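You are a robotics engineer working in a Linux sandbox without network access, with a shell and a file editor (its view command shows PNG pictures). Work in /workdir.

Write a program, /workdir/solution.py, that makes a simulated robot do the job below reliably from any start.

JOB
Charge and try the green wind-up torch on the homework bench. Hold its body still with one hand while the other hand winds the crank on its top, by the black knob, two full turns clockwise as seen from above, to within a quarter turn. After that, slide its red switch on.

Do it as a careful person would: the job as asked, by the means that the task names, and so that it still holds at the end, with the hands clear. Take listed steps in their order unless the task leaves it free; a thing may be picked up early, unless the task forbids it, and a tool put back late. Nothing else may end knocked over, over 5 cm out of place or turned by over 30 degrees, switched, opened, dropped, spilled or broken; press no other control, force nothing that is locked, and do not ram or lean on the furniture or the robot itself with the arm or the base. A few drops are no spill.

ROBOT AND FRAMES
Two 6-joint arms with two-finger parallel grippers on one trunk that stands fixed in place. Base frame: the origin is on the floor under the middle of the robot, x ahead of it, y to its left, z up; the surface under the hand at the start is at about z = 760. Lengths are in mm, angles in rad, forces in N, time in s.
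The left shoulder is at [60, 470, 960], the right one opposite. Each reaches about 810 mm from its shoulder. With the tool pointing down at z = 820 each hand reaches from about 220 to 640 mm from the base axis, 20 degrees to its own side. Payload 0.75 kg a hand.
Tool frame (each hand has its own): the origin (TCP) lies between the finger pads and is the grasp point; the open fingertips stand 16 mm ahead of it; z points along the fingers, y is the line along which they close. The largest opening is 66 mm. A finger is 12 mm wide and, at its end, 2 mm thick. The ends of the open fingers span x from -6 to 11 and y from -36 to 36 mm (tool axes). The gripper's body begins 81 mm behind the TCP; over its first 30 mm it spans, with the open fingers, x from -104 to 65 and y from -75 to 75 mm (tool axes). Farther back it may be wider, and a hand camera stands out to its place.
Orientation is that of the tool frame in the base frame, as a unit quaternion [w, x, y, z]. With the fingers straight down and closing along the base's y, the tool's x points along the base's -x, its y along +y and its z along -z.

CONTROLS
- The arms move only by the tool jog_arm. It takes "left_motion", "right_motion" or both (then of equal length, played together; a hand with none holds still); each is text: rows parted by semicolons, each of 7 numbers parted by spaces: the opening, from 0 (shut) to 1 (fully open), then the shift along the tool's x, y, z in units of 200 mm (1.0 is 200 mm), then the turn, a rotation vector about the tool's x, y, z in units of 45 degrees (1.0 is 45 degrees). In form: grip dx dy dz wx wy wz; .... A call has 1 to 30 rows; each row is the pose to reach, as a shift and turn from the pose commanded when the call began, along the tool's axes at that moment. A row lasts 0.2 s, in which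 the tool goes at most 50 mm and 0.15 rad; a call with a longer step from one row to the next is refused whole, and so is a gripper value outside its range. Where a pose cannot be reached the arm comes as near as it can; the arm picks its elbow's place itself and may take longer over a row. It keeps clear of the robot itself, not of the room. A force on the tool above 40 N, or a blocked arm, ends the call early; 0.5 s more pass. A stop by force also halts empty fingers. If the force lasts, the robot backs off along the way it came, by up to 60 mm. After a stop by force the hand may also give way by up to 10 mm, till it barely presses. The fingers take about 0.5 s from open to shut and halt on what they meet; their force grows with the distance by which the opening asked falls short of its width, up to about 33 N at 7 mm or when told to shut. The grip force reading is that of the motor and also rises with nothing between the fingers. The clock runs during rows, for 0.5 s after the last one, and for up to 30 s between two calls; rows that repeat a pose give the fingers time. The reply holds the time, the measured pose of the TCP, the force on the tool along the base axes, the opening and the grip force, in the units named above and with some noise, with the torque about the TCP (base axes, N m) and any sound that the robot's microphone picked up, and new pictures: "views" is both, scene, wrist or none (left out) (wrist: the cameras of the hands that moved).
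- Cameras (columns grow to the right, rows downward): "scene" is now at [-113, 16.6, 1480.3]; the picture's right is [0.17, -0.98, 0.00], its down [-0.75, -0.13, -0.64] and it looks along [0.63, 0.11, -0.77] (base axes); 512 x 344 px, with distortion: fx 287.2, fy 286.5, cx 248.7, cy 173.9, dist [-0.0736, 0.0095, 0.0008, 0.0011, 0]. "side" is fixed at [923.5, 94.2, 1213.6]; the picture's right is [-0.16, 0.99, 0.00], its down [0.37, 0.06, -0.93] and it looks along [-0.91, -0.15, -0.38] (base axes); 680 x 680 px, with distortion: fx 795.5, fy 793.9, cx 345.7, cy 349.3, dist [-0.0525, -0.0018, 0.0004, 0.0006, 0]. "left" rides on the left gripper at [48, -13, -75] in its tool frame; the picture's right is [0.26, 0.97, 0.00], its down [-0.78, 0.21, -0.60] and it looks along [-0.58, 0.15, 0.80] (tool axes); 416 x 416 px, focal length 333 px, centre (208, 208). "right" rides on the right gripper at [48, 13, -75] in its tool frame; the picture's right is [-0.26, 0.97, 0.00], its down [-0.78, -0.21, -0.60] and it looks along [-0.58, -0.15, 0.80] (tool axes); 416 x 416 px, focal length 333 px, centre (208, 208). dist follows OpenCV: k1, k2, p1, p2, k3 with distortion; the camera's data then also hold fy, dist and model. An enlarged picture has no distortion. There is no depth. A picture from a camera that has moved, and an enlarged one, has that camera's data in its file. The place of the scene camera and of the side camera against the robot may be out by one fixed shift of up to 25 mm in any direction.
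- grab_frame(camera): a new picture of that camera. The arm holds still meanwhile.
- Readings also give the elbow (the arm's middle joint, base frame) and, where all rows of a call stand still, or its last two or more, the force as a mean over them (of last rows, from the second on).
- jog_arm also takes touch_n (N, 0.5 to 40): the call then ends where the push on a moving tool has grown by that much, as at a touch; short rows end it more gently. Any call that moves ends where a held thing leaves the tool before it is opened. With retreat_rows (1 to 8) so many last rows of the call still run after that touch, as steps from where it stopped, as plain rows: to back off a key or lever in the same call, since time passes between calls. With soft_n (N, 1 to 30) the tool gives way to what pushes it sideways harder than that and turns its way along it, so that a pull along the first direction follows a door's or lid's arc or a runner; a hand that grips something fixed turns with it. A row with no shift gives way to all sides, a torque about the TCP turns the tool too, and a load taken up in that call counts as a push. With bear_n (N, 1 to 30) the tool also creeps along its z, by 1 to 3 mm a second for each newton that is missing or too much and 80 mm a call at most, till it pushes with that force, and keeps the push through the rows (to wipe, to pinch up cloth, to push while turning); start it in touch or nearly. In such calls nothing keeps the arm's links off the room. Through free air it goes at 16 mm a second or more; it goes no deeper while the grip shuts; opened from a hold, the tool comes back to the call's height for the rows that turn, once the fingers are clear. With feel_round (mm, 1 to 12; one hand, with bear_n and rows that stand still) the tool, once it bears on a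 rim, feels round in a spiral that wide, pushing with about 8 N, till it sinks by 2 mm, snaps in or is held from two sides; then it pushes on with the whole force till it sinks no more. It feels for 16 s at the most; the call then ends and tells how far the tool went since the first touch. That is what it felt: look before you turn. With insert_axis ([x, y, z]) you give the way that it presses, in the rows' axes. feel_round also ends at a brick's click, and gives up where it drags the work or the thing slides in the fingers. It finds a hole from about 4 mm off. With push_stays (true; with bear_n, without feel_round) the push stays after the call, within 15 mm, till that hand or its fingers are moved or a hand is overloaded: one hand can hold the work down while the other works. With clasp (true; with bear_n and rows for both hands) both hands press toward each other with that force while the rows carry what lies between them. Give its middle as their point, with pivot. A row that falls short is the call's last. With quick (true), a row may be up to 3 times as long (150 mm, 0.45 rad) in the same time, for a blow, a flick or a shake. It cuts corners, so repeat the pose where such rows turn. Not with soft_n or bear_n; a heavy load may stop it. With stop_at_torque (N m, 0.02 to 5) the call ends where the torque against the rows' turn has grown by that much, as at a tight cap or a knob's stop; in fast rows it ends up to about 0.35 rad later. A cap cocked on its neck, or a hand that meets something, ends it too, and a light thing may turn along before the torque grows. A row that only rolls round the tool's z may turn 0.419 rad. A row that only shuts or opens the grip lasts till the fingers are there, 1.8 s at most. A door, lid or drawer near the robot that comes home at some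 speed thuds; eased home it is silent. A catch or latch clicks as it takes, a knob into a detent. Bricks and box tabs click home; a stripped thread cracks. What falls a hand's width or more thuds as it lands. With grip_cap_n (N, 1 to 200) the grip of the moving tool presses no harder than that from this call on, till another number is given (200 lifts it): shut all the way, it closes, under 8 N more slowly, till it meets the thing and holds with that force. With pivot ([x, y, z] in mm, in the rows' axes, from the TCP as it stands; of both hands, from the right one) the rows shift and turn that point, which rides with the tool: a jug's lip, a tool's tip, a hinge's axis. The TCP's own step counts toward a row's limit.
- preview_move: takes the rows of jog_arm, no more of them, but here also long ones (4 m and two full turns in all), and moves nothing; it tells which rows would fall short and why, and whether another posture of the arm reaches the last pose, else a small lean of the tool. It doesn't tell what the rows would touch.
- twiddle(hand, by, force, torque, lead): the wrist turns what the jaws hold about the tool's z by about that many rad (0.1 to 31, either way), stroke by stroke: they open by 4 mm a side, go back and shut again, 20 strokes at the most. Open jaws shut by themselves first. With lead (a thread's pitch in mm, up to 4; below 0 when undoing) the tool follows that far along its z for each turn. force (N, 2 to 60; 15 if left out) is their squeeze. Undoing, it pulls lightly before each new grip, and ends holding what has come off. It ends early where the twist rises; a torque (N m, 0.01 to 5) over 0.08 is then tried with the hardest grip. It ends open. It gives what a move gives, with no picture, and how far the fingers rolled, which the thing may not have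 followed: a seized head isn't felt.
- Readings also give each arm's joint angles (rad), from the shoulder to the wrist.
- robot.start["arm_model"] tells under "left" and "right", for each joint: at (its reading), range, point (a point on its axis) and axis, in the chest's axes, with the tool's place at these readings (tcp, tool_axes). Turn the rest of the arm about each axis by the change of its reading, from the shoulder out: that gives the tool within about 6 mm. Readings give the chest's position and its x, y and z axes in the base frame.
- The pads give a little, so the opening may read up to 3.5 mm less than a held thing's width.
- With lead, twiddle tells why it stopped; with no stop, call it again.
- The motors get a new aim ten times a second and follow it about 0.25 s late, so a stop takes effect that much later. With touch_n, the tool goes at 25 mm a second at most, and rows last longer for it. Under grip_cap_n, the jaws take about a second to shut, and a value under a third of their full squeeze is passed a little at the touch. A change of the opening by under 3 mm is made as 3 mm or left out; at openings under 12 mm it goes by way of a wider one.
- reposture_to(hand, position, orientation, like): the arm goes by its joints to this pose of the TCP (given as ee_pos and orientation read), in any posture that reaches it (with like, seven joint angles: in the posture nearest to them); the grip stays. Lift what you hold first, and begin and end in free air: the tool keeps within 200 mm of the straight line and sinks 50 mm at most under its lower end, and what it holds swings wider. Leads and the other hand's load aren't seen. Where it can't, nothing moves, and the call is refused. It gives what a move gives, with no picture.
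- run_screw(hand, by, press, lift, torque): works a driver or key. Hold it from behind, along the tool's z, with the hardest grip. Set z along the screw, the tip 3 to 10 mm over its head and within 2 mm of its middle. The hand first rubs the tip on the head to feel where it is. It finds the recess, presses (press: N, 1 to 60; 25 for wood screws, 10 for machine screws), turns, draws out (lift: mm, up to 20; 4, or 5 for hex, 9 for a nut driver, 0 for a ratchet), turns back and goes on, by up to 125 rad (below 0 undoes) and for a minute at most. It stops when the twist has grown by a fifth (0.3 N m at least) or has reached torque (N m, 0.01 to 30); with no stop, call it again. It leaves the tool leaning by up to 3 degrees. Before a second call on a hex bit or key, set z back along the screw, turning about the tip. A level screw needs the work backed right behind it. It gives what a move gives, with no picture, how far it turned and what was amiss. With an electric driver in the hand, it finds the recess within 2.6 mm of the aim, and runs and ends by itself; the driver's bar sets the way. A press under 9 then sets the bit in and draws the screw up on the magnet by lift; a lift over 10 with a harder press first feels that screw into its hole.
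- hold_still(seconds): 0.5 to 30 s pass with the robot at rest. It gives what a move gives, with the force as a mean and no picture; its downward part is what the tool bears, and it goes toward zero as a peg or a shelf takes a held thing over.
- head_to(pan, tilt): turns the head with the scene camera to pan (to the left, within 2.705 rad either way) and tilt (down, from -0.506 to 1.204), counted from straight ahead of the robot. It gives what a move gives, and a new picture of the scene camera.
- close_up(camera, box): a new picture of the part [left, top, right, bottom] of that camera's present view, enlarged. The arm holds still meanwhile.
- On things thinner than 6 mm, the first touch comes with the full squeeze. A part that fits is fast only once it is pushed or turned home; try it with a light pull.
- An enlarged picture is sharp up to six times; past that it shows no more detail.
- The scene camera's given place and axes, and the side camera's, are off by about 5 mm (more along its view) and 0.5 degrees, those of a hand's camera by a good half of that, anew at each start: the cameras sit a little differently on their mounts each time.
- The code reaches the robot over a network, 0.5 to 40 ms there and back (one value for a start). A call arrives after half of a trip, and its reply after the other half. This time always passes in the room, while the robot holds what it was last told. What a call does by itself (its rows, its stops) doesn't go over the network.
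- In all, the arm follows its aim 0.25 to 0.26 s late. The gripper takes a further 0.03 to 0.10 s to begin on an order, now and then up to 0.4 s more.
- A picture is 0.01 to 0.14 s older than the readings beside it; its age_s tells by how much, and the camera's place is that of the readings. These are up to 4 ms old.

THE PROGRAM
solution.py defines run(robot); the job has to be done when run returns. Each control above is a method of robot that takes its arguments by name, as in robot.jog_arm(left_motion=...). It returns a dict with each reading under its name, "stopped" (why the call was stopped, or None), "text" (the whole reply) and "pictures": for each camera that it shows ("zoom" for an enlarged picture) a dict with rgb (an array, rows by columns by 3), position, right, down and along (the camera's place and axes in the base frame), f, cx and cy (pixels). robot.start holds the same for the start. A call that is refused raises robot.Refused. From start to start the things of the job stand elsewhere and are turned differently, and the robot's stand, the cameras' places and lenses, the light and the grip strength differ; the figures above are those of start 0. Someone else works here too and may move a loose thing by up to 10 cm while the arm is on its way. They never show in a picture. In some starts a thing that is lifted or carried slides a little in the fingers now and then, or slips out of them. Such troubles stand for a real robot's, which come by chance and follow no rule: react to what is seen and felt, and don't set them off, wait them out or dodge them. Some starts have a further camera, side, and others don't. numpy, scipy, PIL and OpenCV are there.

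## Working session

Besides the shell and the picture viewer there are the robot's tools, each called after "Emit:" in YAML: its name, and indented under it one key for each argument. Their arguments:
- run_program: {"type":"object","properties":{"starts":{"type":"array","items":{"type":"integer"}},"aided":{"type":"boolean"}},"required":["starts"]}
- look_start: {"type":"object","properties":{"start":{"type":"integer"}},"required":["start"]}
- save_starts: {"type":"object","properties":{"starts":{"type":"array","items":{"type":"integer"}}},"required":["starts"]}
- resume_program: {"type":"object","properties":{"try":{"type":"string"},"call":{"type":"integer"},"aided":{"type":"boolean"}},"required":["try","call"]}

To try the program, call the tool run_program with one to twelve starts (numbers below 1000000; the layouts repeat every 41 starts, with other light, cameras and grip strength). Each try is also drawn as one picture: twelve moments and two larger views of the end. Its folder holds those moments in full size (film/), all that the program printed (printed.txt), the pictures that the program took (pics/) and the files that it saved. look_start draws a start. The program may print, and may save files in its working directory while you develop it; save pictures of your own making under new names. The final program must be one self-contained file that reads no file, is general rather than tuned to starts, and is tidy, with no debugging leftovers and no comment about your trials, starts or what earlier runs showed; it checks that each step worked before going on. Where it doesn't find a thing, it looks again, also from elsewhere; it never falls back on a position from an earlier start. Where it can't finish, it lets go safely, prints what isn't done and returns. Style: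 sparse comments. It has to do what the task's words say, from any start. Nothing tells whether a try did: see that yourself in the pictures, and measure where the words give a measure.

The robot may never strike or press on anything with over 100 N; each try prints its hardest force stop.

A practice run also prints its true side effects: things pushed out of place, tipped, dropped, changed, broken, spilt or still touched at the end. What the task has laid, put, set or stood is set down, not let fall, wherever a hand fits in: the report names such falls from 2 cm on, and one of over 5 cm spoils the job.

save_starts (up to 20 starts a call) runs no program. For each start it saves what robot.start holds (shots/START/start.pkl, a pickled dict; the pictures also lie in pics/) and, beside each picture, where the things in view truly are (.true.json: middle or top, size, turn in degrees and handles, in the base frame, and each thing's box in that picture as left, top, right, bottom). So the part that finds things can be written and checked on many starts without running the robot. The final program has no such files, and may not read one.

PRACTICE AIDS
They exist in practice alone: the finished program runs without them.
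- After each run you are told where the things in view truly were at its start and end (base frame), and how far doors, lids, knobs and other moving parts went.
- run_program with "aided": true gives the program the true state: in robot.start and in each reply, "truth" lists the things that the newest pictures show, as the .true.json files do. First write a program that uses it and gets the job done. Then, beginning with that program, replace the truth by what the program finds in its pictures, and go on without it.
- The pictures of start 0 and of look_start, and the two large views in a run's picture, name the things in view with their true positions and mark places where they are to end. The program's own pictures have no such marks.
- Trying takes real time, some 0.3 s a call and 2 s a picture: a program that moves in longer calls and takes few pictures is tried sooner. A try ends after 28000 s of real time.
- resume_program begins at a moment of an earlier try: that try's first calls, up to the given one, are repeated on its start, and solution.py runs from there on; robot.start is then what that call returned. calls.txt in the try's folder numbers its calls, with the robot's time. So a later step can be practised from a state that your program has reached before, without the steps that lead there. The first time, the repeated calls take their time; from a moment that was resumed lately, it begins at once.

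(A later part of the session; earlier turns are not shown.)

```bash
cd /workdir && cut -c1-260 runs/016_start2/printed.txt | head -150
```

```text
  l t=3.2 rows=13 tool=[ 299.2  380.5 1082.9] lag=[ 4 10 -4 -9  0  8] F=[10.7, -4.6, 7.9] gap=66.1/0.0   T [525.0, -38.0, 782.0] yaw -118.0 tilt 0 crank 0.0 sw 0.0
  r t=6.0 rows=11 tool=[ 300.2 -381.7 1083.6] lag=[ -8  15 -11   6   7  -6] F=[12.8, 5.9, 8.4] gap=66.1/0.0   T [525.0, -38.0, 782.0] yaw -118.0 tilt 0 crank 0.0 sw 0.0
>> survey
FIT 0 [537.1 -55.5 762. ] yaw -117.7 tilt [-0.6  0.2] crank -88.0 slide 0.3 [56, 12, 20, 16, 0] [65, 14, 21, 26, 0] [0.4 0.7 0.9 0.2 0.3 0.3 1.  0.5] 0.8s
>> inspect right [69.2 -0.  30. ]/-180/20
  r t=14.0 rows=24 tool=[ 510.1 -102.7  889.8] lag=[ -1 -10   7   1   5   0] F=[-16.9, -13.4, 0.3] gap=66.1/0.2   T [525.0, -38.0, 782.0] yaw -118.0 tilt 0 crank 0.0 sw 0.0
FIT 1 [524.8 -33.6 756.9] yaw -117.1 tilt [0.2 0.5] crank -88.3 slide 0.0 [57, 0, 0, 31, 13] [70, 0, 0, 44, 19] [0.2 0.2 0.6 0.4 0.5 0.2 0.7 0.5] 0.2s
    corr right [-0.6 -1.3  2.4] [ 0.5 -0.2 -0. ]
>> grasp right [69.2 -0.  30. ]/-180/20
>> descend right [69.2 -0.  30. ]/-180/20
  r t=15.6 rows=3 tool=[492.3 -96.9 869.9] lag=[ -1 -12  -7   1  10   2] F=[4.7, 3.4, 6.1] gap=66.1/0.1   T [525.0, -38.0, 782.0] yaw -118.0 tilt 0 crank 0.0 sw 0.0
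FIT 2 [525.5 -34.  760.8] yaw -117.6 tilt [-0.7 -0.6] crank -89.6 slide 0.0 [69, 0, 0, 30, 18] [69, 0, 0, 51, 24] [0.1 0.2 0.4 0.3 0.5 0.2 0.8 0.5] 0.2s
    corr right [ 0.8 -0.1  2.6] [-0.1  0.5  0. ]
  r t=17.3 rows=4 tool=[494.  -95.6 827.5] lag=[  0 -12  -6  -4   6   3] F=[4.5, 2.8, 5.6] gap=66.1/0.0   T [525.0, -38.0, 782.0] yaw -118.0 tilt 0 crank 0.0 sw 0.0
FIT 3 [523.3 -33.3 760.6] yaw -117.5 tilt [ 3.8 -1.9] crank -88.8 slide 0.0 [70, 0, 0, 18, 27] [82, 0, 0, 45, 39] [0.1 0.1 0.3 0.3 0.3 0.2 0.4 0.5] 0.2s
    corr right [-3.7  2.1  2. ] [-2.  -3.4 -0. ]
  r t=18.5 rows=2 tool=[487.4 -91.  826.5] lag=[  3 -10   9  -4  -4   2] F=[-18.6, -13.3, 1.8] gap=66.1/0.1   T [525.0, -38.0, 782.0] yaw -118.0 tilt 0 crank 0.0 sw 0.0
  r t=19.5 rows=2 tool=[492.1 -94.4 828.9] lag=[ 2 18  0 -1  5  1] F=[-10.6, -7.1, -3.1] gap=66.1/0.1   T [525.0, -38.0, 782.0] yaw -118.0 tilt 0 crank 0.0 sw 0.0
  r t=21.0 rows=5 tool=[492.  -93.1 789.8] lag=[  0  -7 -10  -1   2  10] F=[5.3, 3.0, 5.1] gap=66.1/0.0   T [525.0, -38.0, 782.0] yaw -118.0 tilt 0 crank 0.0 sw 0.0
  r t=21.9 rows=2 tool=[490.  -94.4 788.3] lag=[ 1 20 -8  0  4  3] F=[14.5, 10.5, -2.3] gap=66.1/0.0   T [525.0, -38.0, 782.0] yaw -118.0 tilt 0 crank 0.0 sw 0.0
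  r t=22.9 rows=2 tool=[490.2 -94.7 788.4] lag=[ 4 22  3 -1  3  3] F=[-4.5, -4.3, -4.2] gap=66.1/0.1   T [525.0, -38.0, 782.0] yaw -118.0 tilt 0 crank 0.0 sw 0.0
  r t=23.8 rows=2 tool=[491.6 -94.4 789.8] lag=[ 4 23 -1 -1  6  0] F=[-8.8, -7.1, -3.5] gap=66.1/0.1   T [525.0, -38.0, 782.0] yaw -118.0 tilt 0 crank 0.0 sw 0.0
  r t=25.2 rows=3 tool=[492.4 -95.  790.6] lag=[ 2 21  0  3  6 -5] F=[0.5, 0.7, 0.6] gap=55.3/31.6   T [526.0, -38.0, 783.0] yaw -117.0 tilt 0 crank -0.0 sw -0.0
FIT 4 None
>> carry right [69.2 -0.  30. ]/-180/20 [470.   0. 760.]/-100/0
  r t=26.3 rows=2 tool=[490.6 -96.1 790.2] lag=[ 0 45 -4 -1 -1  3] F=[13.9, 9.7, -7.9] gap=55.3/31.8   T [525.0, -40.0, 783.0] yaw -118.0 tilt 0 crank -0.0 sw -0.0
  r t=28.8 rows=7 tool=[457.3 -70.9 795.2] lag=[-2  3  2 -4  4  4] F=[-15.6, -14.0, 0.1] gap=55.3/31.9   T [475.0, -10.0, 783.0] yaw -103.0 tilt 0 crank -0.2 sw 0.0
  r t=29.9 rows=3 tool=[458.8 -68.9 794.9] lag=[ -3 -14 -24  -6  21  14] F=[6.4, 3.5, 13.0] gap=55.3/31.8   T [476.0, -8.0, 782.0] yaw -103.0 tilt 0 crank -0.2 sw 0.0
>> release right
  r t=32.1 rows=3 tool=[458.9 -68.9 795.1] lag=[ -3 -14 -25  -6  22  12] F=[-5.3, -4.4, -0.4] gap=66.1/0.1   T [476.0, -8.0, 782.0] yaw -103.0 tilt 0 crank -0.2 sw 0.0
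  r t=33.6 rows=5 tool=[455.8 -69.8 860.3] lag=[ 1 32 12 -4 -4  8] F=[-2.1, -2.7, -9.0] gap=66.1/0.0   T [476.0, -8.0, 782.0] yaw -103.0 tilt 0 crank -0.2 sw 0.0
  r t=34.7 rows=2 tool=[455.2 -70.4 890. ] lag=[ 0 31 15 -1 -3  4] F=[-2.4, -1.7, -9.4] gap=66.1/0.0   T [476.0, -8.0, 782.0] yaw -103.0 tilt 0 crank -0.2 sw 0.0
  r t=39.7 rows=22 tool=[ 297.4 -380.6 1083.8] lag=[-2 13 -5  9 -3  0] F=[12.0, 4.5, 4.0] gap=66.1/0.0   T [476.0, -8.0, 782.0] yaw -103.0 tilt 0 crank -0.2 sw 0.0
>> inspect left [-45.5  -0.   27.1]/0/40
  l t=44.0 rows=19 tool=[479.4  63.1 884.6] lag=[ 4 -6  9 -4  7  9] F=[-16.2, 11.5, 1.5] gap=66.1/0.0   T [476.0, -8.0, 782.0] yaw -103.0 tilt 0 crank -0.2 sw 0.0
FIT 5 [475.6  -8.6 761.2] yaw -104.9 tilt [0.2 2.6] crank -89.2 slide 0.2 [63, 14, 31, 9, 11] [63, 21, 33, 18, 11] [0.1 0.1 0.4 0.4 0.5 0.1 0.9 0.3] 0.2s
    corr left [-0.4 -5.7  2. ] [ 2.6 -0.2 -0. ]
>> grasp left [-45.5  -0.   27.1]/0/40
>> descend left [-45.5  -0.   27.1]/0/40
  l t=45.4 rows=3 tool=[486.5  37.1 866.8] lag=[  4 -13  21   2  -7   0] F=[-19.3, 13.2, 1.4] gap=66.1/0.0   T [476.0, -8.0, 782.0] yaw -103.0 tilt 0 crank -0.2 sw 0.0
FIT 6 [476.   -7.8 759.7] yaw -104.9 tilt [ 0.2 -2.2] crank -90.6 slide 0.4 [77, 24, 33, 23, 10] [77, 24, 36, 32, 22] [0.1 0.1 0.2 0.3 0.3 0.1 0.6 0.2] 0.2s
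    corr left [-0.7 -1.6  0.5] [ 0.4 -0.4 -0. ]
  l t=47.0 rows=4 tool=[488.5  33.9 824.5] lag=[ 2 -5  8 -8  8  0] F=[-19.5, 13.9, 3.7] gap=66.1/0.1   T [476.0, -8.0, 782.0] yaw -103.0 tilt 0 crank -0.2 sw 0.0
FIT 7 [476.   -7.4 761.2] yaw -104.9 tilt [-0.4  0.3] crank -90.6 slide -0.1 [90, 21, 40, 0, 0] [90, 32, 49, 0, 0] [0.1 0.1 0.2 0.2 0.3 0.1 4.  0.2] 0.2s
    corr left [-0.3 -2.  -0.5] [ 0.7  0.  -0. ]
  l t=48.2 rows=2 tool=[485.4  36.  816.3] lag=[ 2 27 -7 -1  9  5] F=[19.5, -11.3, -4.0] gap=66.1/0.1   T [476.0, -8.0, 782.0] yaw -103.0 tilt 0 crank -0.2 sw 0.0
  l t=49.2 rows=2 tool=[485.5  36.5 818.1] lag=[-1 37 -3 -8  4  5] F=[17.8, -10.3, -6.6] gap=66.1/0.0   T [476.0, -8.0, 782.0] yaw -103.0 tilt 0 crank -0.2 sw 0.0
  l t=50.1 rows=2 tool=[485.6  36.8 823.3] lag=[-2 40  8 -7  0  4] F=[-3.0, 1.3, -8.7] gap=66.1/0.1   T [476.0, -8.0, 782.0] yaw -103.0 tilt 0 crank -0.2 sw 0.0
  l t=51.6 rows=5 tool=[489.1  35.8 789. ] lag=[-1 -7  5  2  5 -8] F=[-12.4, 8.4, 5.0] gap=66.1/0.0   T [476.0, -8.0, 782.0] yaw -103.0 tilt 0 crank -0.2 sw 0.0
  l t=52.6 rows=2 tool=[487.7  34.9 787.5] lag=[-2 -5 -6 -2 -2 -1] F=[-2.3, 0.6, 2.8] gap=66.1/0.0   T [476.0, -8.0, 782.0] yaw -103.0 tilt 0 crank -0.2 sw 0.0
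  l t=53.5 rows=2 tool=[487.2  36.4 787.8] lag=[-3 38 -8 -2  2 -2] F=[17.2, -11.4, -7.2] gap=66.1/0.0   T [476.0, -8.0, 782.0] yaw -103.0 tilt 0 crank -0.2 sw 0.0
  l t=54.9 rows=3 tool=[486.6  37.1 788.5] lag=[-2 36 -4 -5  5  5] F=[16.1, -11.0, -1.6] gap=54.6/31.9   T [475.0, -7.0, 783.0] yaw -103.0 tilt 0 crank -0.2 sw 0.0
FIT 8 [474.4  -7.3 761.1] yaw -105.3 tilt [-0.5 -0.3] crank -90.6 slide 0.0 [55, 34, 43, 0, 0] [57, 43, 71, 0, 0] [0.1 0.1 0.2 0.2 0.3 0.1 4.  0.2] 0.2s
    corr left [ 1.2 -1.8 -2. ] [0.5 0.5 0.4]
  l t=56.3 rows=3 tool=[488.1  37.6 787.1] lag=[  1 -48 -22 -32   4   7] F=[10.0, -4.6, 21.3] gap=54.6/31.9   T [475.0, -7.0, 782.0] yaw -102.0 tilt 0 crank -0.2 sw -0.0
>> wind left right
>> inspect right [71.5 -0.  47.1]/-180/40
  r t=61.6 rows=17 tool=[452.4 -99.3 910.4] lag=[ -3 -14  13  -8   8  -1] F=[-13.0, -10.3, 1.2] gap=66.1/0.0   T [475.0, -7.0, 782.0] yaw -102.0 tilt 0 crank -0.2 sw 0.0
FIT 9 [482.2  -5.  757.8] yaw -102.1 tilt [-4.2  1.7] crank -88.7 slide 0.0 [48, 0, 0, 32, 12] [58, 0, 0, 36, 15] [0.3 0.2 0.8 0.4 0.8 0.2 1.1 0.5] 0.2s
    corr right [-3.7 -3.8  3. ] [-0.2  0.8 -2.8]
>> descend right [ 45.5 -30.7  81.1]/-145/40
  r t=64.6 rows=11 tool=[434.4 -44.  870.7] lag=[ -2 -11  13   4  -4   6] F=[-20.2, -13.6, 2.4] gap=66.1/0.1   T [475.0, -7.0, 782.0] yaw -102.0 tilt 0 crank -0.2 sw 0.0
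FIT 10 [472.5  -8.3 762.3] yaw -104.9 tilt [-0.  -1.1] crank -90.8 slide -0.5 [67, 24, 0, 34, 22] [67, 32, 0, 38, 24] [0.1 0.1 0.4 0.2 0.4 0.1 0.7 0.3] 0.2s
    corr right [-0.2 -0.7  1.4] [-1.4  0.8 -2.9]
  r t=65.8 rows=2 tool=[430.9 -41.4 861.3] lag=[ 4 36 -7 -5  5  1] F=[18.1, 13.4, -5.4] gap=66.1/0.1   T [475.0, -7.0, 782.0] yaw -102.0 tilt 0 crank -0.2 sw 0.0
  r t=66.8 rows=2 tool=[434.6 -45.  872.5] lag=[ 2 36 -7  2  1  1] F=[15.1, 12.0, -6.3] gap=66.1/0.1   T [475.0, -7.0, 782.0] yaw -102.0 tilt 0 crank -0.2 sw 0.0
  r t=68.1 rows=4 tool=[435.  -42.9 842.2] lag=[ -2 -10 -12  -7   9   9] F=[5.4, 2.1, 5.4] gap=66.1/0.1   T [475.0, -7.0, 782.0] yaw -102.0 tilt 0 crank -0.2 sw 0.0
  r t=69.7 rows=3 tool=[434.7 -42.9 840.4] lag=[ -1  -8 -10  -7   5  11] F=[8.7, 3.7, 5.9] gap=14.7/30.9   T [475.0, -7.0, 782.0] yaw -102.0 tilt 0 crank -1.1 sw 0.0
  r t=71.4 rows=6 tool=[440.6 -24.9 840.2] lag=[ -2  33  -5   1  13 -16] F=[13.1, 9.1, -8.0] gap=14.7/32.1   T [475.0, -7.0, 782.0] yaw -102.0 tilt 0 crank 33.3 sw 0.0
    PEEK crank 401 rear [ 26.  -29.7  80.2] front [-46.6   0.   27. ] [4.6, -2.3, 21.5]
  r t=72.7 rows=3 tool=[441.3 -25.5 841.2] lag=[-1 29 -1 -5  4  5] F=[10.3, 9.0, -8.3] gap=49.7/0.1   T [475.0, -7.0, 782.0] yaw -102.0 tilt 0 crank 33.5 sw 0.0
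  r t=74.5 rows=6 tool=[450.4 -23.  845.2] lag=[  2 -16  21   1 -11   5] F=[-20.3, -13.8, 2.4] gap=49.7/0.1   T [475.0, -7.0, 782.0] yaw -102.0 tilt 0 crank 33.5 sw 0.0
FIT 11 [475.3  -7.1 760.8] yaw -105.0 tilt [-0.2  0.1] crank -125.0 slide -0.4 [74, 25, 0, 42, 22] [77, 36, 5, 48, 28] [0.1 0.1 0.2 0.2 0.2 0.1 0.5 0.2] 0.4s
    corr right [ 0.9 -1.2  0.6] [-1.3  1.  -2.8]
  r t=75.7 rows=1 tool=[445.9 -25.9 839.8] lag=[-3 36 -8 -7  8  0] F=[23.8, 15.1, -5.5] gap=49.7/0.1   T [475.0, -7.0, 782.0] yaw -102.0 tilt 0 crank 33.5 sw 0.0
  r t=77.1 rows=3 tool=[445.5 -26.  840.3] lag=[-3 32 -1 -4  3 -1] F=[21.9, 15.6, -0.5] gap=14.7/32.4   T [475.0, -7.0, 782.0] yaw -102.0 tilt 0 crank 32.9 sw 0.0
  r t=80.0 rows=6 tool=[463.9 -15.  840.4] lag=[  3  34  -4   4  14 -11] F=[11.2, 10.3, -1.0] gap=14.7/32.0   T [475.0, -6.0, 782.0] yaw -102.0 tilt 0 crank 75.4 sw 0.0
    PEEK crank 445 rear [10.4 -9.8 80.4] front [-47.1   0.2  26.7] [4.4, -1.8, 22.0]
  r t=81.3 rows=3 tool=[466.  -15.3 841.3] lag=[ 1 34 -5  5  8 -5] F=[8.0, 7.5, -8.6] gap=49.7/0.0   T [475.0, -6.0, 782.0] yaw -102.0 tilt 0 crank 75.4 sw 0.0
  r t=83.5 rows=7 tool=[475.3 -15.7 843.6] lag=[ 2 -1 -7 -2  6  6] F=[-6.3, -3.5, 3.3] gap=49.7/0.1   T [475.0, -6.0, 782.0] yaw -102.0 tilt 0 crank 75.4 sw 0.0
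FIT 12 [475.4  -6.3 759.9] yaw -105.0 tilt [0.  0.5] crank -167.0 slide -0.7 [75, 20, 3, 41, 1] [79, 33, 10, 49, 27] [0.1 0.1 0.2 0.3 0.1 0.1 0.5 0.2] 0.4s
    corr right [ 1.5 -3.   0.7] [-0.8  1.  -2.7]
  r t=84.7 rows=1 tool=[470.2 -16.7 840.6] lag=[ -4  42 -17  -3  15   6] F=[27.0, 18.6, -6.1] gap=49.7/0.1   T [475.0, -6.0, 782.0] yaw -102.0 tilt 0 crank 75.4 sw 0.0
  r t=86.0 rows=3 tool=[469.7 -16.8 841. ] lag=[ -3  38 -11  -5  11   8] F=[16.1, 11.3, 0.0] gap=14.7/31.9   T [475.0, -6.0, 782.0] yaw -102.0 tilt 0 crank 76.3 sw 0.0
  r t=89.2 rows=6 tool=[477.1 -20.3 840.8] lag=[ 21  36  -4  16   7 -19] F=[13.3, 17.9, -1.5] gap=14.7/32.3   T [475.0, -6.0, 782.0] yaw -102.0 tilt 0 crank 97.2 sw 0.0
    PEEK crank 487 rear [12.1  4.3 80.8] front [-47.    0.   26.7] [3.8, -0.6, 19.2]
  r t=90.5 rows=3 tool=[486.9 -29.5 841. ] lag=[  0  36  -4   9   7 -12] F=[9.6, 8.6, -6.9] gap=49.7/0.1   T [475.0, -6.0, 782.0] yaw -102.0 tilt 0 crank 97.2 sw 0.0
  r t=92.6 rows=7 tool=[497.2 -30.9 844.1] lag=[ 0 -7  7  3 -4  4] F=[-28.1, -16.7, 1.5] gap=49.7/0.1   T [475.0, -6.0, 782.0] yaw -102.0 tilt 0 crank 97.2 sw 0.0
FIT 13 None
  r t=93.8 rows=1 tool=[496.3 -30.6 841.8] lag=[ -4 -13  16   2  -9   4] F=[-24.6, -15.7, 2.7] gap=49.7/0.1   T [475.0, -6.0, 782.0] yaw -102.0 tilt 0 crank 97.2 sw 0.0
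  r t=94.7 rows=3 tool=[493.2 -30.9 840.7] lag=[0 0 0 0 0 0] F=[-18.6, -11.5, -0.8] gap=20.6/0.1 stopped in row 1 (right hand): the force on the tool passed its limit at 40 N (the readings are from after the stop); the commanded pose is now the measured one ['
  r t=97.6 rows=6 tool=[496.1 -58.6 848.9] lag=[ -4  23  -4  25   9 -28] F=[17.5, 10.3, -8.1] gap=0.0/25.0   T [479.0, -3.0, 782.0] yaw -102.0 tilt 0 crank 97.7 sw 0.0
    PEEK crank 537 rear [44.2 32.6 88.9] front [-51.6   2.8  26.3] [-5.1, 4.2, 0.4]
  r t=99.2 rows=3 tool=[495.6 -58.6 848.2] lag=[ -1  21   6  38  -8 -38] F=[16.8, 11.9, -6.5] gap=50.0/0.1   T [479.0, -3.0, 782.0] yaw -102.0 tilt 0 crank 97.7 sw 0.0
  r t=101.3 rows=7 tool=[502.7 -57.3 849.6] lag=[  1 -25  24   9 -15  -6] F=[-26.4, -14.6, 0.4] gap=50.0/0.0   T [479.0, -3.0, 783.0] yaw -102.0 tilt 0 crank 97.7 sw 0.0
FIT 14 None
  r t=102.5 rows=1 tool=[502.7 -58.8 841.3] lag=[  1 -23  17   6  -8  -6] F=[-22.3, -12.9, 2.2] gap=50.0/0.1   T [479.0, -3.0, 783.0] yaw -102.0 tilt 0 crank 97.7 sw 0.0
  r t=103.8 rows=3 tool=[503.  -59.1 841. ] lag=[  0 -22  16   4  -8  -8] F=[-14.7, -8.9, 3.7] gap=0.0/16.5   T [479.0, -3.0, 782.0] yaw -102.0 tilt 0 crank 97.7 sw 0.0
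  r t=106.6 rows=6 tool=[479.2 -82.1 849.4] lag=[ -5  23  -7  32  10 -43] F=[15.6, 10.0, -8.3] gap=0.0/16.7   T [479.0, -3.0, 782.0] yaw -102.0 tilt 0 crank 97.7 sw 0.0
    PEEK crank 587 rear [71.3 22.3 89.4] front [-51.    2.6  26.3] [-2.2, 2.7, 0.2]
  r t=108.1 rows=3 tool=[478.4 -82.  850.2] lag=[ -1  19   1  40  -2 -36] F=[15.9, 10.9, -7.1] gap=50.0/0.0   T [479.0, -3.0, 782.0] yaw -102.0 tilt 0 crank 97.7 sw 0.0
  r t=110.3 rows=8 tool=[484.  -83.1 843.5] lag=[  1 -24  23   8 -14  -5] F=[-21.3, -11.5, 2.8] gap=50.0/0.0   T [479.0, -3.0, 783.0] yaw -102.0 tilt 0 crank 97.7 sw 0.0
FIT 15 [482.1  -3.4 757.8] yaw -104.3 tilt [-1.5  0.4] crank 31.0 slide 0.0 [47, 0, 0, 0, 0] [81, 0, 0, 57, 14] [ 0.2  1.4  2.4  1.   0.7  0.4 20.   0.5] 0.4s
    corr right [-3.2 -7.6  2.2] [-0.5  2.5 -3.3]
  r t=111.5 rows=1 tool=[488.1 -81.3 840.2] lag=[ -3 -21  19   7   1  -2] F=[-20.8, -12.9, 3.4] gap=50.0/0.1   T [479.0, -3.0, 783.0] yaw -102.0 tilt 0 crank 97.7 sw 0.0
  r t=112.4 rows=2 tool=[480.7 -84.2 845.8] lag=[-2 23  1  6 -7 -8] F=[17.6, 10.3, -6.1] gap=50.0/0.2   T [478.0, -3.0, 782.0] yaw -102.0 tilt 0 crank 97.7 sw 0.0
  r t=113.3 rows=2 tool=[485.1 -80.8 842. ] lag=[ -3 -18  13   1   5  -8] F=[-20.6, -13.6, 4.0] gap=50.0/0.1   T [478.0, -3.0, 783.0] yaw -102.0 tilt 0 crank 97.7 sw 0.0
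  r t=114.3 rows=2 tool=[486.1 -81.5 840.2] lag=[-2 25  0  5 -3 -4] F=[20.2, 12.7, -6.2] gap=50.0/0.3   T [478.0, -3.0, 783.0] yaw -102.0 tilt 0 crank 97.7 sw 0.0
  r t=115.8 rows=3 tool=[486.1 -81.7 840.4] lag=[-2 24  0  5 -3 -4] F=[14.9, 8.8, -7.4] gap=0.0/23.3   T [478.0, -3.0, 783.0] yaw -102.0 tilt 0 crank 97.7 sw 0.0
  r t=117.5 rows=6 tool=[456.6 -84.3 845. ] lag=[ -5  21  -6   8   8 -16] F=[14.5, 9.7, -7.1] gap=0.0/23.7   T [478.0, -3.0, 783.0] yaw -102.0 tilt 0 crank 97.7 sw 0.0
    PEEK crank 627 rear [79.3  1.1 85. ] front [-50.6   2.4  26.3] [-0.7, 0.6, 0.3]
  r t=118.9 rows=3 tool=[456.6 -84.8 845.1] lag=[-4 19 -2  6  3 -9] F=[7.9, 6.4, -7.7] gap=50.0/0.0   T [478.0, -3.0, 783.0] yaw -102.0 tilt 0 crank 97.7 sw 0.0
  r t=120.6 rows=6 tool=[460.3 -86.1 844.9] lag=[  2 -28  31  12 -21  -9] F=[-19.4, -10.4, 2.0] gap=50.0/0.0   T [478.0, -3.0, 783.0] yaw -102.0 tilt 0 crank 97.7 sw 0.0
FIT 16 [477.3  -8.7 761.7] yaw -105.1 tilt [-0.1 -0.4] crank -21.0 slide 0.0 [60, 0, 0, 0, 0] [66, 0, 0, 48, 27] [ 0.1  0.1  0.5  1.   0.7  0.2 20.   0.5] 0.4s
    corr right [-4.1 -5.8  1.1] [-0.8  2.6 -3.2]
  r t=121.8 rows=1 tool=[460.5 -85.3 840.3] lag=[  3 -23  16  -1 -10  -3] F=[-18.9, -11.0, 2.3] gap=50.0/0.2   T [478.0, -3.0, 783.0] yaw -102.0 tilt 0 crank 97.7 sw 0.0
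  r t=123.2 rows=3 tool=[460.7 -84.8 840. ] lag=[  2 -19  11   3  -5  -3] F=[-19.1, -10.4, 2.8] gap=0.0/23.6   T [478.0, -3.0, 783.0] yaw -102.0 tilt 0 crank 97.7 sw 0.0
  r t=124.9 rows=6 tool=[435.5 -71.6 844.6] lag=[ -3  20   2  26   1 -36] F=[14.9, 11.4, -8.4] gap=0.0/23.3   T [478.0, -4.0, 783.0] yaw -102.0 tilt 0 crank 97.7 sw 0.0
    PEEK crank 667 rear [ 72.5 -22.6  84.6] front [-50.5   2.4  26.3] [0.4, 0.4, -0.6]
  r t=126.4 rows=3 tool=[435.1 -71.8 844.7] lag=[  0  17   5  16  -7 -20] F=[10.9, 7.9, -7.2] gap=50.0/0.1   T [478.0, -4.0, 783.0] yaw -102.0 tilt 0 crank 97.7 sw 0.0
  r t=128.2 rows=6 tool=[441.5 -74.8 841.7] lag=[  1 -20  17   9 -10  -2] F=[-18.2, -11.8, 1.5] gap=50.0/0.0   T [478.0, -4.0, 783.0] yaw -102.0 tilt 0 crank 97.7 sw 0.0
FIT 17 [475.5  -8.6 759.1] yaw -104.8 tilt [ 0.  -0.1] crank -37.0 slide 0.0 [60, 0, 0, 0, 0] [62, 0, 0, 50, 27] [ 0.1  0.1  0.4  1.   0.7  0.2 20.   0.5] 0.4s
    corr right [-3.8 -4.4  2. ] [-0.9  2.6 -3.3]
  r t=129.4 rows=1 tool=[441.6 -73.  841.5] lag=[  0 -18  -4  -2  -1  -6] F=[5.2, 3.0, 4.7] gap=50.0/0.1   T [478.0, -4.0, 783.0] yaw -102.0 tilt 0 crank 97.7 sw 0.0
  r t=130.7 rows=3 tool=[441.2 -72.8 841.1] lag=[  0 -16  -3   2   0  -6] F=[4.4, 1.7, 4.0] gap=0.0/24.2   T [478.0, -4.0, 783.0] yaw -102.0 tilt 0 crank 97.7 sw 0.0
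  r t=132.4 rows=6 tool=[427.8 -50.  843.2] lag=[ -5  21  -2  20   7 -32] F=[14.6, 12.3, -7.8] gap=0.0/23.9   T [478.0, -4.0, 783.0] yaw -102.0 tilt 0 crank 97.7 sw 0.0
    PEEK crank 707 rear [ 53.5 -35.6  83.2] front [-50.4   2.3  26.3] [0.4, 0.8, -0.5]
  r t=134.2 rows=3 tool=[427.4 -49.8 843.3] lag=[ -3  19   4  34  -2 -37] F=[10.4, 10.6, -8.3] gap=49.7/0.0   T [478.0, -4.0, 783.0] yaw -102.0 tilt 0 crank 97.7 sw 0.0
  r t=136.1 rows=6 tool=[433.2 -50.8 844.5] lag=[  2 -24  22   7 -14  -8] F=[-19.0, -11.8, 2.6] gap=49.7/0.0   T [478.0, -4.0, 783.0] yaw -102.0 tilt 0 crank 97.7 sw 0.0
FIT 18 [474.4  -8.  760.1] yaw -104.9 tilt [0.7 0.2] crank -77.0 slide 0.0 [63, 0, 0, 0, 0] [63, 0, 0, 50, 29] [ 0.2  0.2  1.2  0.9  0.9  0.2 20.   0.5] 0.4s
    corr right [-3.2 -4.   1.3] [-0.7  1.9 -3.3]
  r t=137.3 rows=1 tool=[433.9 -50.7 841. ] lag=[  2 -25  22   4 -15  -8] F=[-18.6, -12.6, 1.1] gap=49.7/0.1   T [478.0, -4.0, 783.0] yaw -102.0 tilt 0 crank 97.7 sw 0.0
  r t=138.7 rows=3 tool=[434.2 -50.4 840.4] lag=[  2 -20  16   4 -10  -8] F=[-18.4, -11.5, 3.2] gap=0.0/18.6   T [478.0, -4.0, 783.0] yaw -102.0 tilt 0 crank 97.7 sw 0.0
  r t=140.4 rows=6 tool=[436.5 -27.8 841.4] lag=[ -4  24  -1  33   3 -41] F=[14.9, 12.9, -8.2] gap=0.0/18.3   T [478.0, -4.0, 783.0] yaw -102.0 tilt 0 crank 97.7 sw 0.0
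    PEEK crank 747 rear [ 29.9 -32.9  81.4] front [-50.1   2.3  26.4] [-0.5, 0.1, -0.7]
  r t=141.8 rows=3 tool=[436.4 -27.8 841.7] lag=[  0  22   0  10  -5 -14] F=[14.0, 10.9, -6.8] gap=49.7/0.0   T [478.0, -4.0, 783.0] yaw -102.0 tilt 0 crank 97.7 sw 0.0
  r t=143.5 rows=6 tool=[446.6 -34.1 842.6] lag=[ -8 -28  29  -1 -17   2] F=[-21.9, -19.7, 5.0] gap=49.3/0.0   T [480.0, -2.0, 782.0] yaw -102.0 tilt 0 crank 97.7 sw 0.0
FIT 19 None
  r t=144.7 rows=1 tool=[449.3 -31.9 842.2] lag=[-13 -24   9 -14   4   6] F=[-17.3, -18.4, 7.0] gap=49.0/0.0   T [482.0, 1.0, 783.0] yaw -101.0 tilt 0 crank 97.7 sw 0.0
  r t=145.7 rows=2 tool=[437.7 -23.1 841.2] lag=[-2 26 -3 -5  1 -1] F=[22.4, 17.2, -5.8] gap=49.7/0.0   T [480.0, -2.0, 783.0] yaw -102.0 tilt 0 crank 97.7 sw 0.0
  r t=146.6 rows=2 tool=[437.7 -24.8 842.3] lag=[  1  23  13  10 -14 -16] F=[10.4, 9.0, -7.2] gap=49.7/0.1   T [480.0, -2.0, 782.0] yaw -102.0 tilt 0 crank 97.7 sw 0.0
  r t=147.6 rows=2 tool=[441.2 -28.6 840.3] lag=[  3 -24  14   5   5  -9] F=[-20.4, -13.5, 4.4] gap=49.3/0.0   T [480.0, -2.0, 782.0] yaw -102.0 tilt 0 crank 97.7 sw 0.0
  r t=148.9 rows=3 tool=[442.6 -29.2 838.9] lag=[  1 -21  12   3   2  -8] F=[-16.0, -10.4, 3.1] gap=0.0/25.1   T [479.0, -2.0, 782.0] yaw -102.0 tilt 0 crank 97.7 sw 0.0
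  r t=151.6 rows=6 tool=[462.9 -14.8 841.9] lag=[ 0 25 -2  9  2 -8] F=[12.9, 11.6, -8.2] gap=0.0/25.4   T [480.0, -2.0, 783.0] yaw -102.0 tilt 0 crank 97.9 sw 0.0
    PEEK crank 797 rear [ 10.6 -10.7  81.9] front [-52.6   3.5  26.6] [1.8, 1.7, 0.2]
  r t=152.9 rows=3 tool=[449.6  -5.  841.8] lag=[28 21  4 -2 -2 -4] F=[4.7, 13.2, -8.0] gap=48.3/0.0   T [485.0, -1.0, 783.0] yaw -100.0 tilt 1 crank 102.4 sw 0.0
  r t=155.6 rows=7 tool=[466.1 -19.7 843.5] lag=[0 0 0 0 0 0] F=[12.2, 7.3, 1.1] gap=49.3/0.0 stopped in row 8 (right hand): the force on the tool passed its limit at 40 N (the readings are from after the stop); the commanded pose is now the measured one ['sto
FIT 20 None
  r t=156.8 rows=1 tool=[470.  -16.3 842.4] lag=[ -2 -31  25   3  -6 -10] F=[-7.2, -7.2, 6.1] gap=48.6/0.1   T [501.0, 14.0, 784.0] yaw -98.0 tilt 1 crank 102.5 sw 0.0
  r t=158.1 rows=3 tool=[470.5 -16.2 837.6] lag=[ -2 -21  20   1  -9  -6] F=[-4.4, -5.1, 3.7] gap=0.0/24.1   T [498.0, 12.0, 783.0] yaw -99.0 tilt 1 crank 102.5 sw 0.0
```

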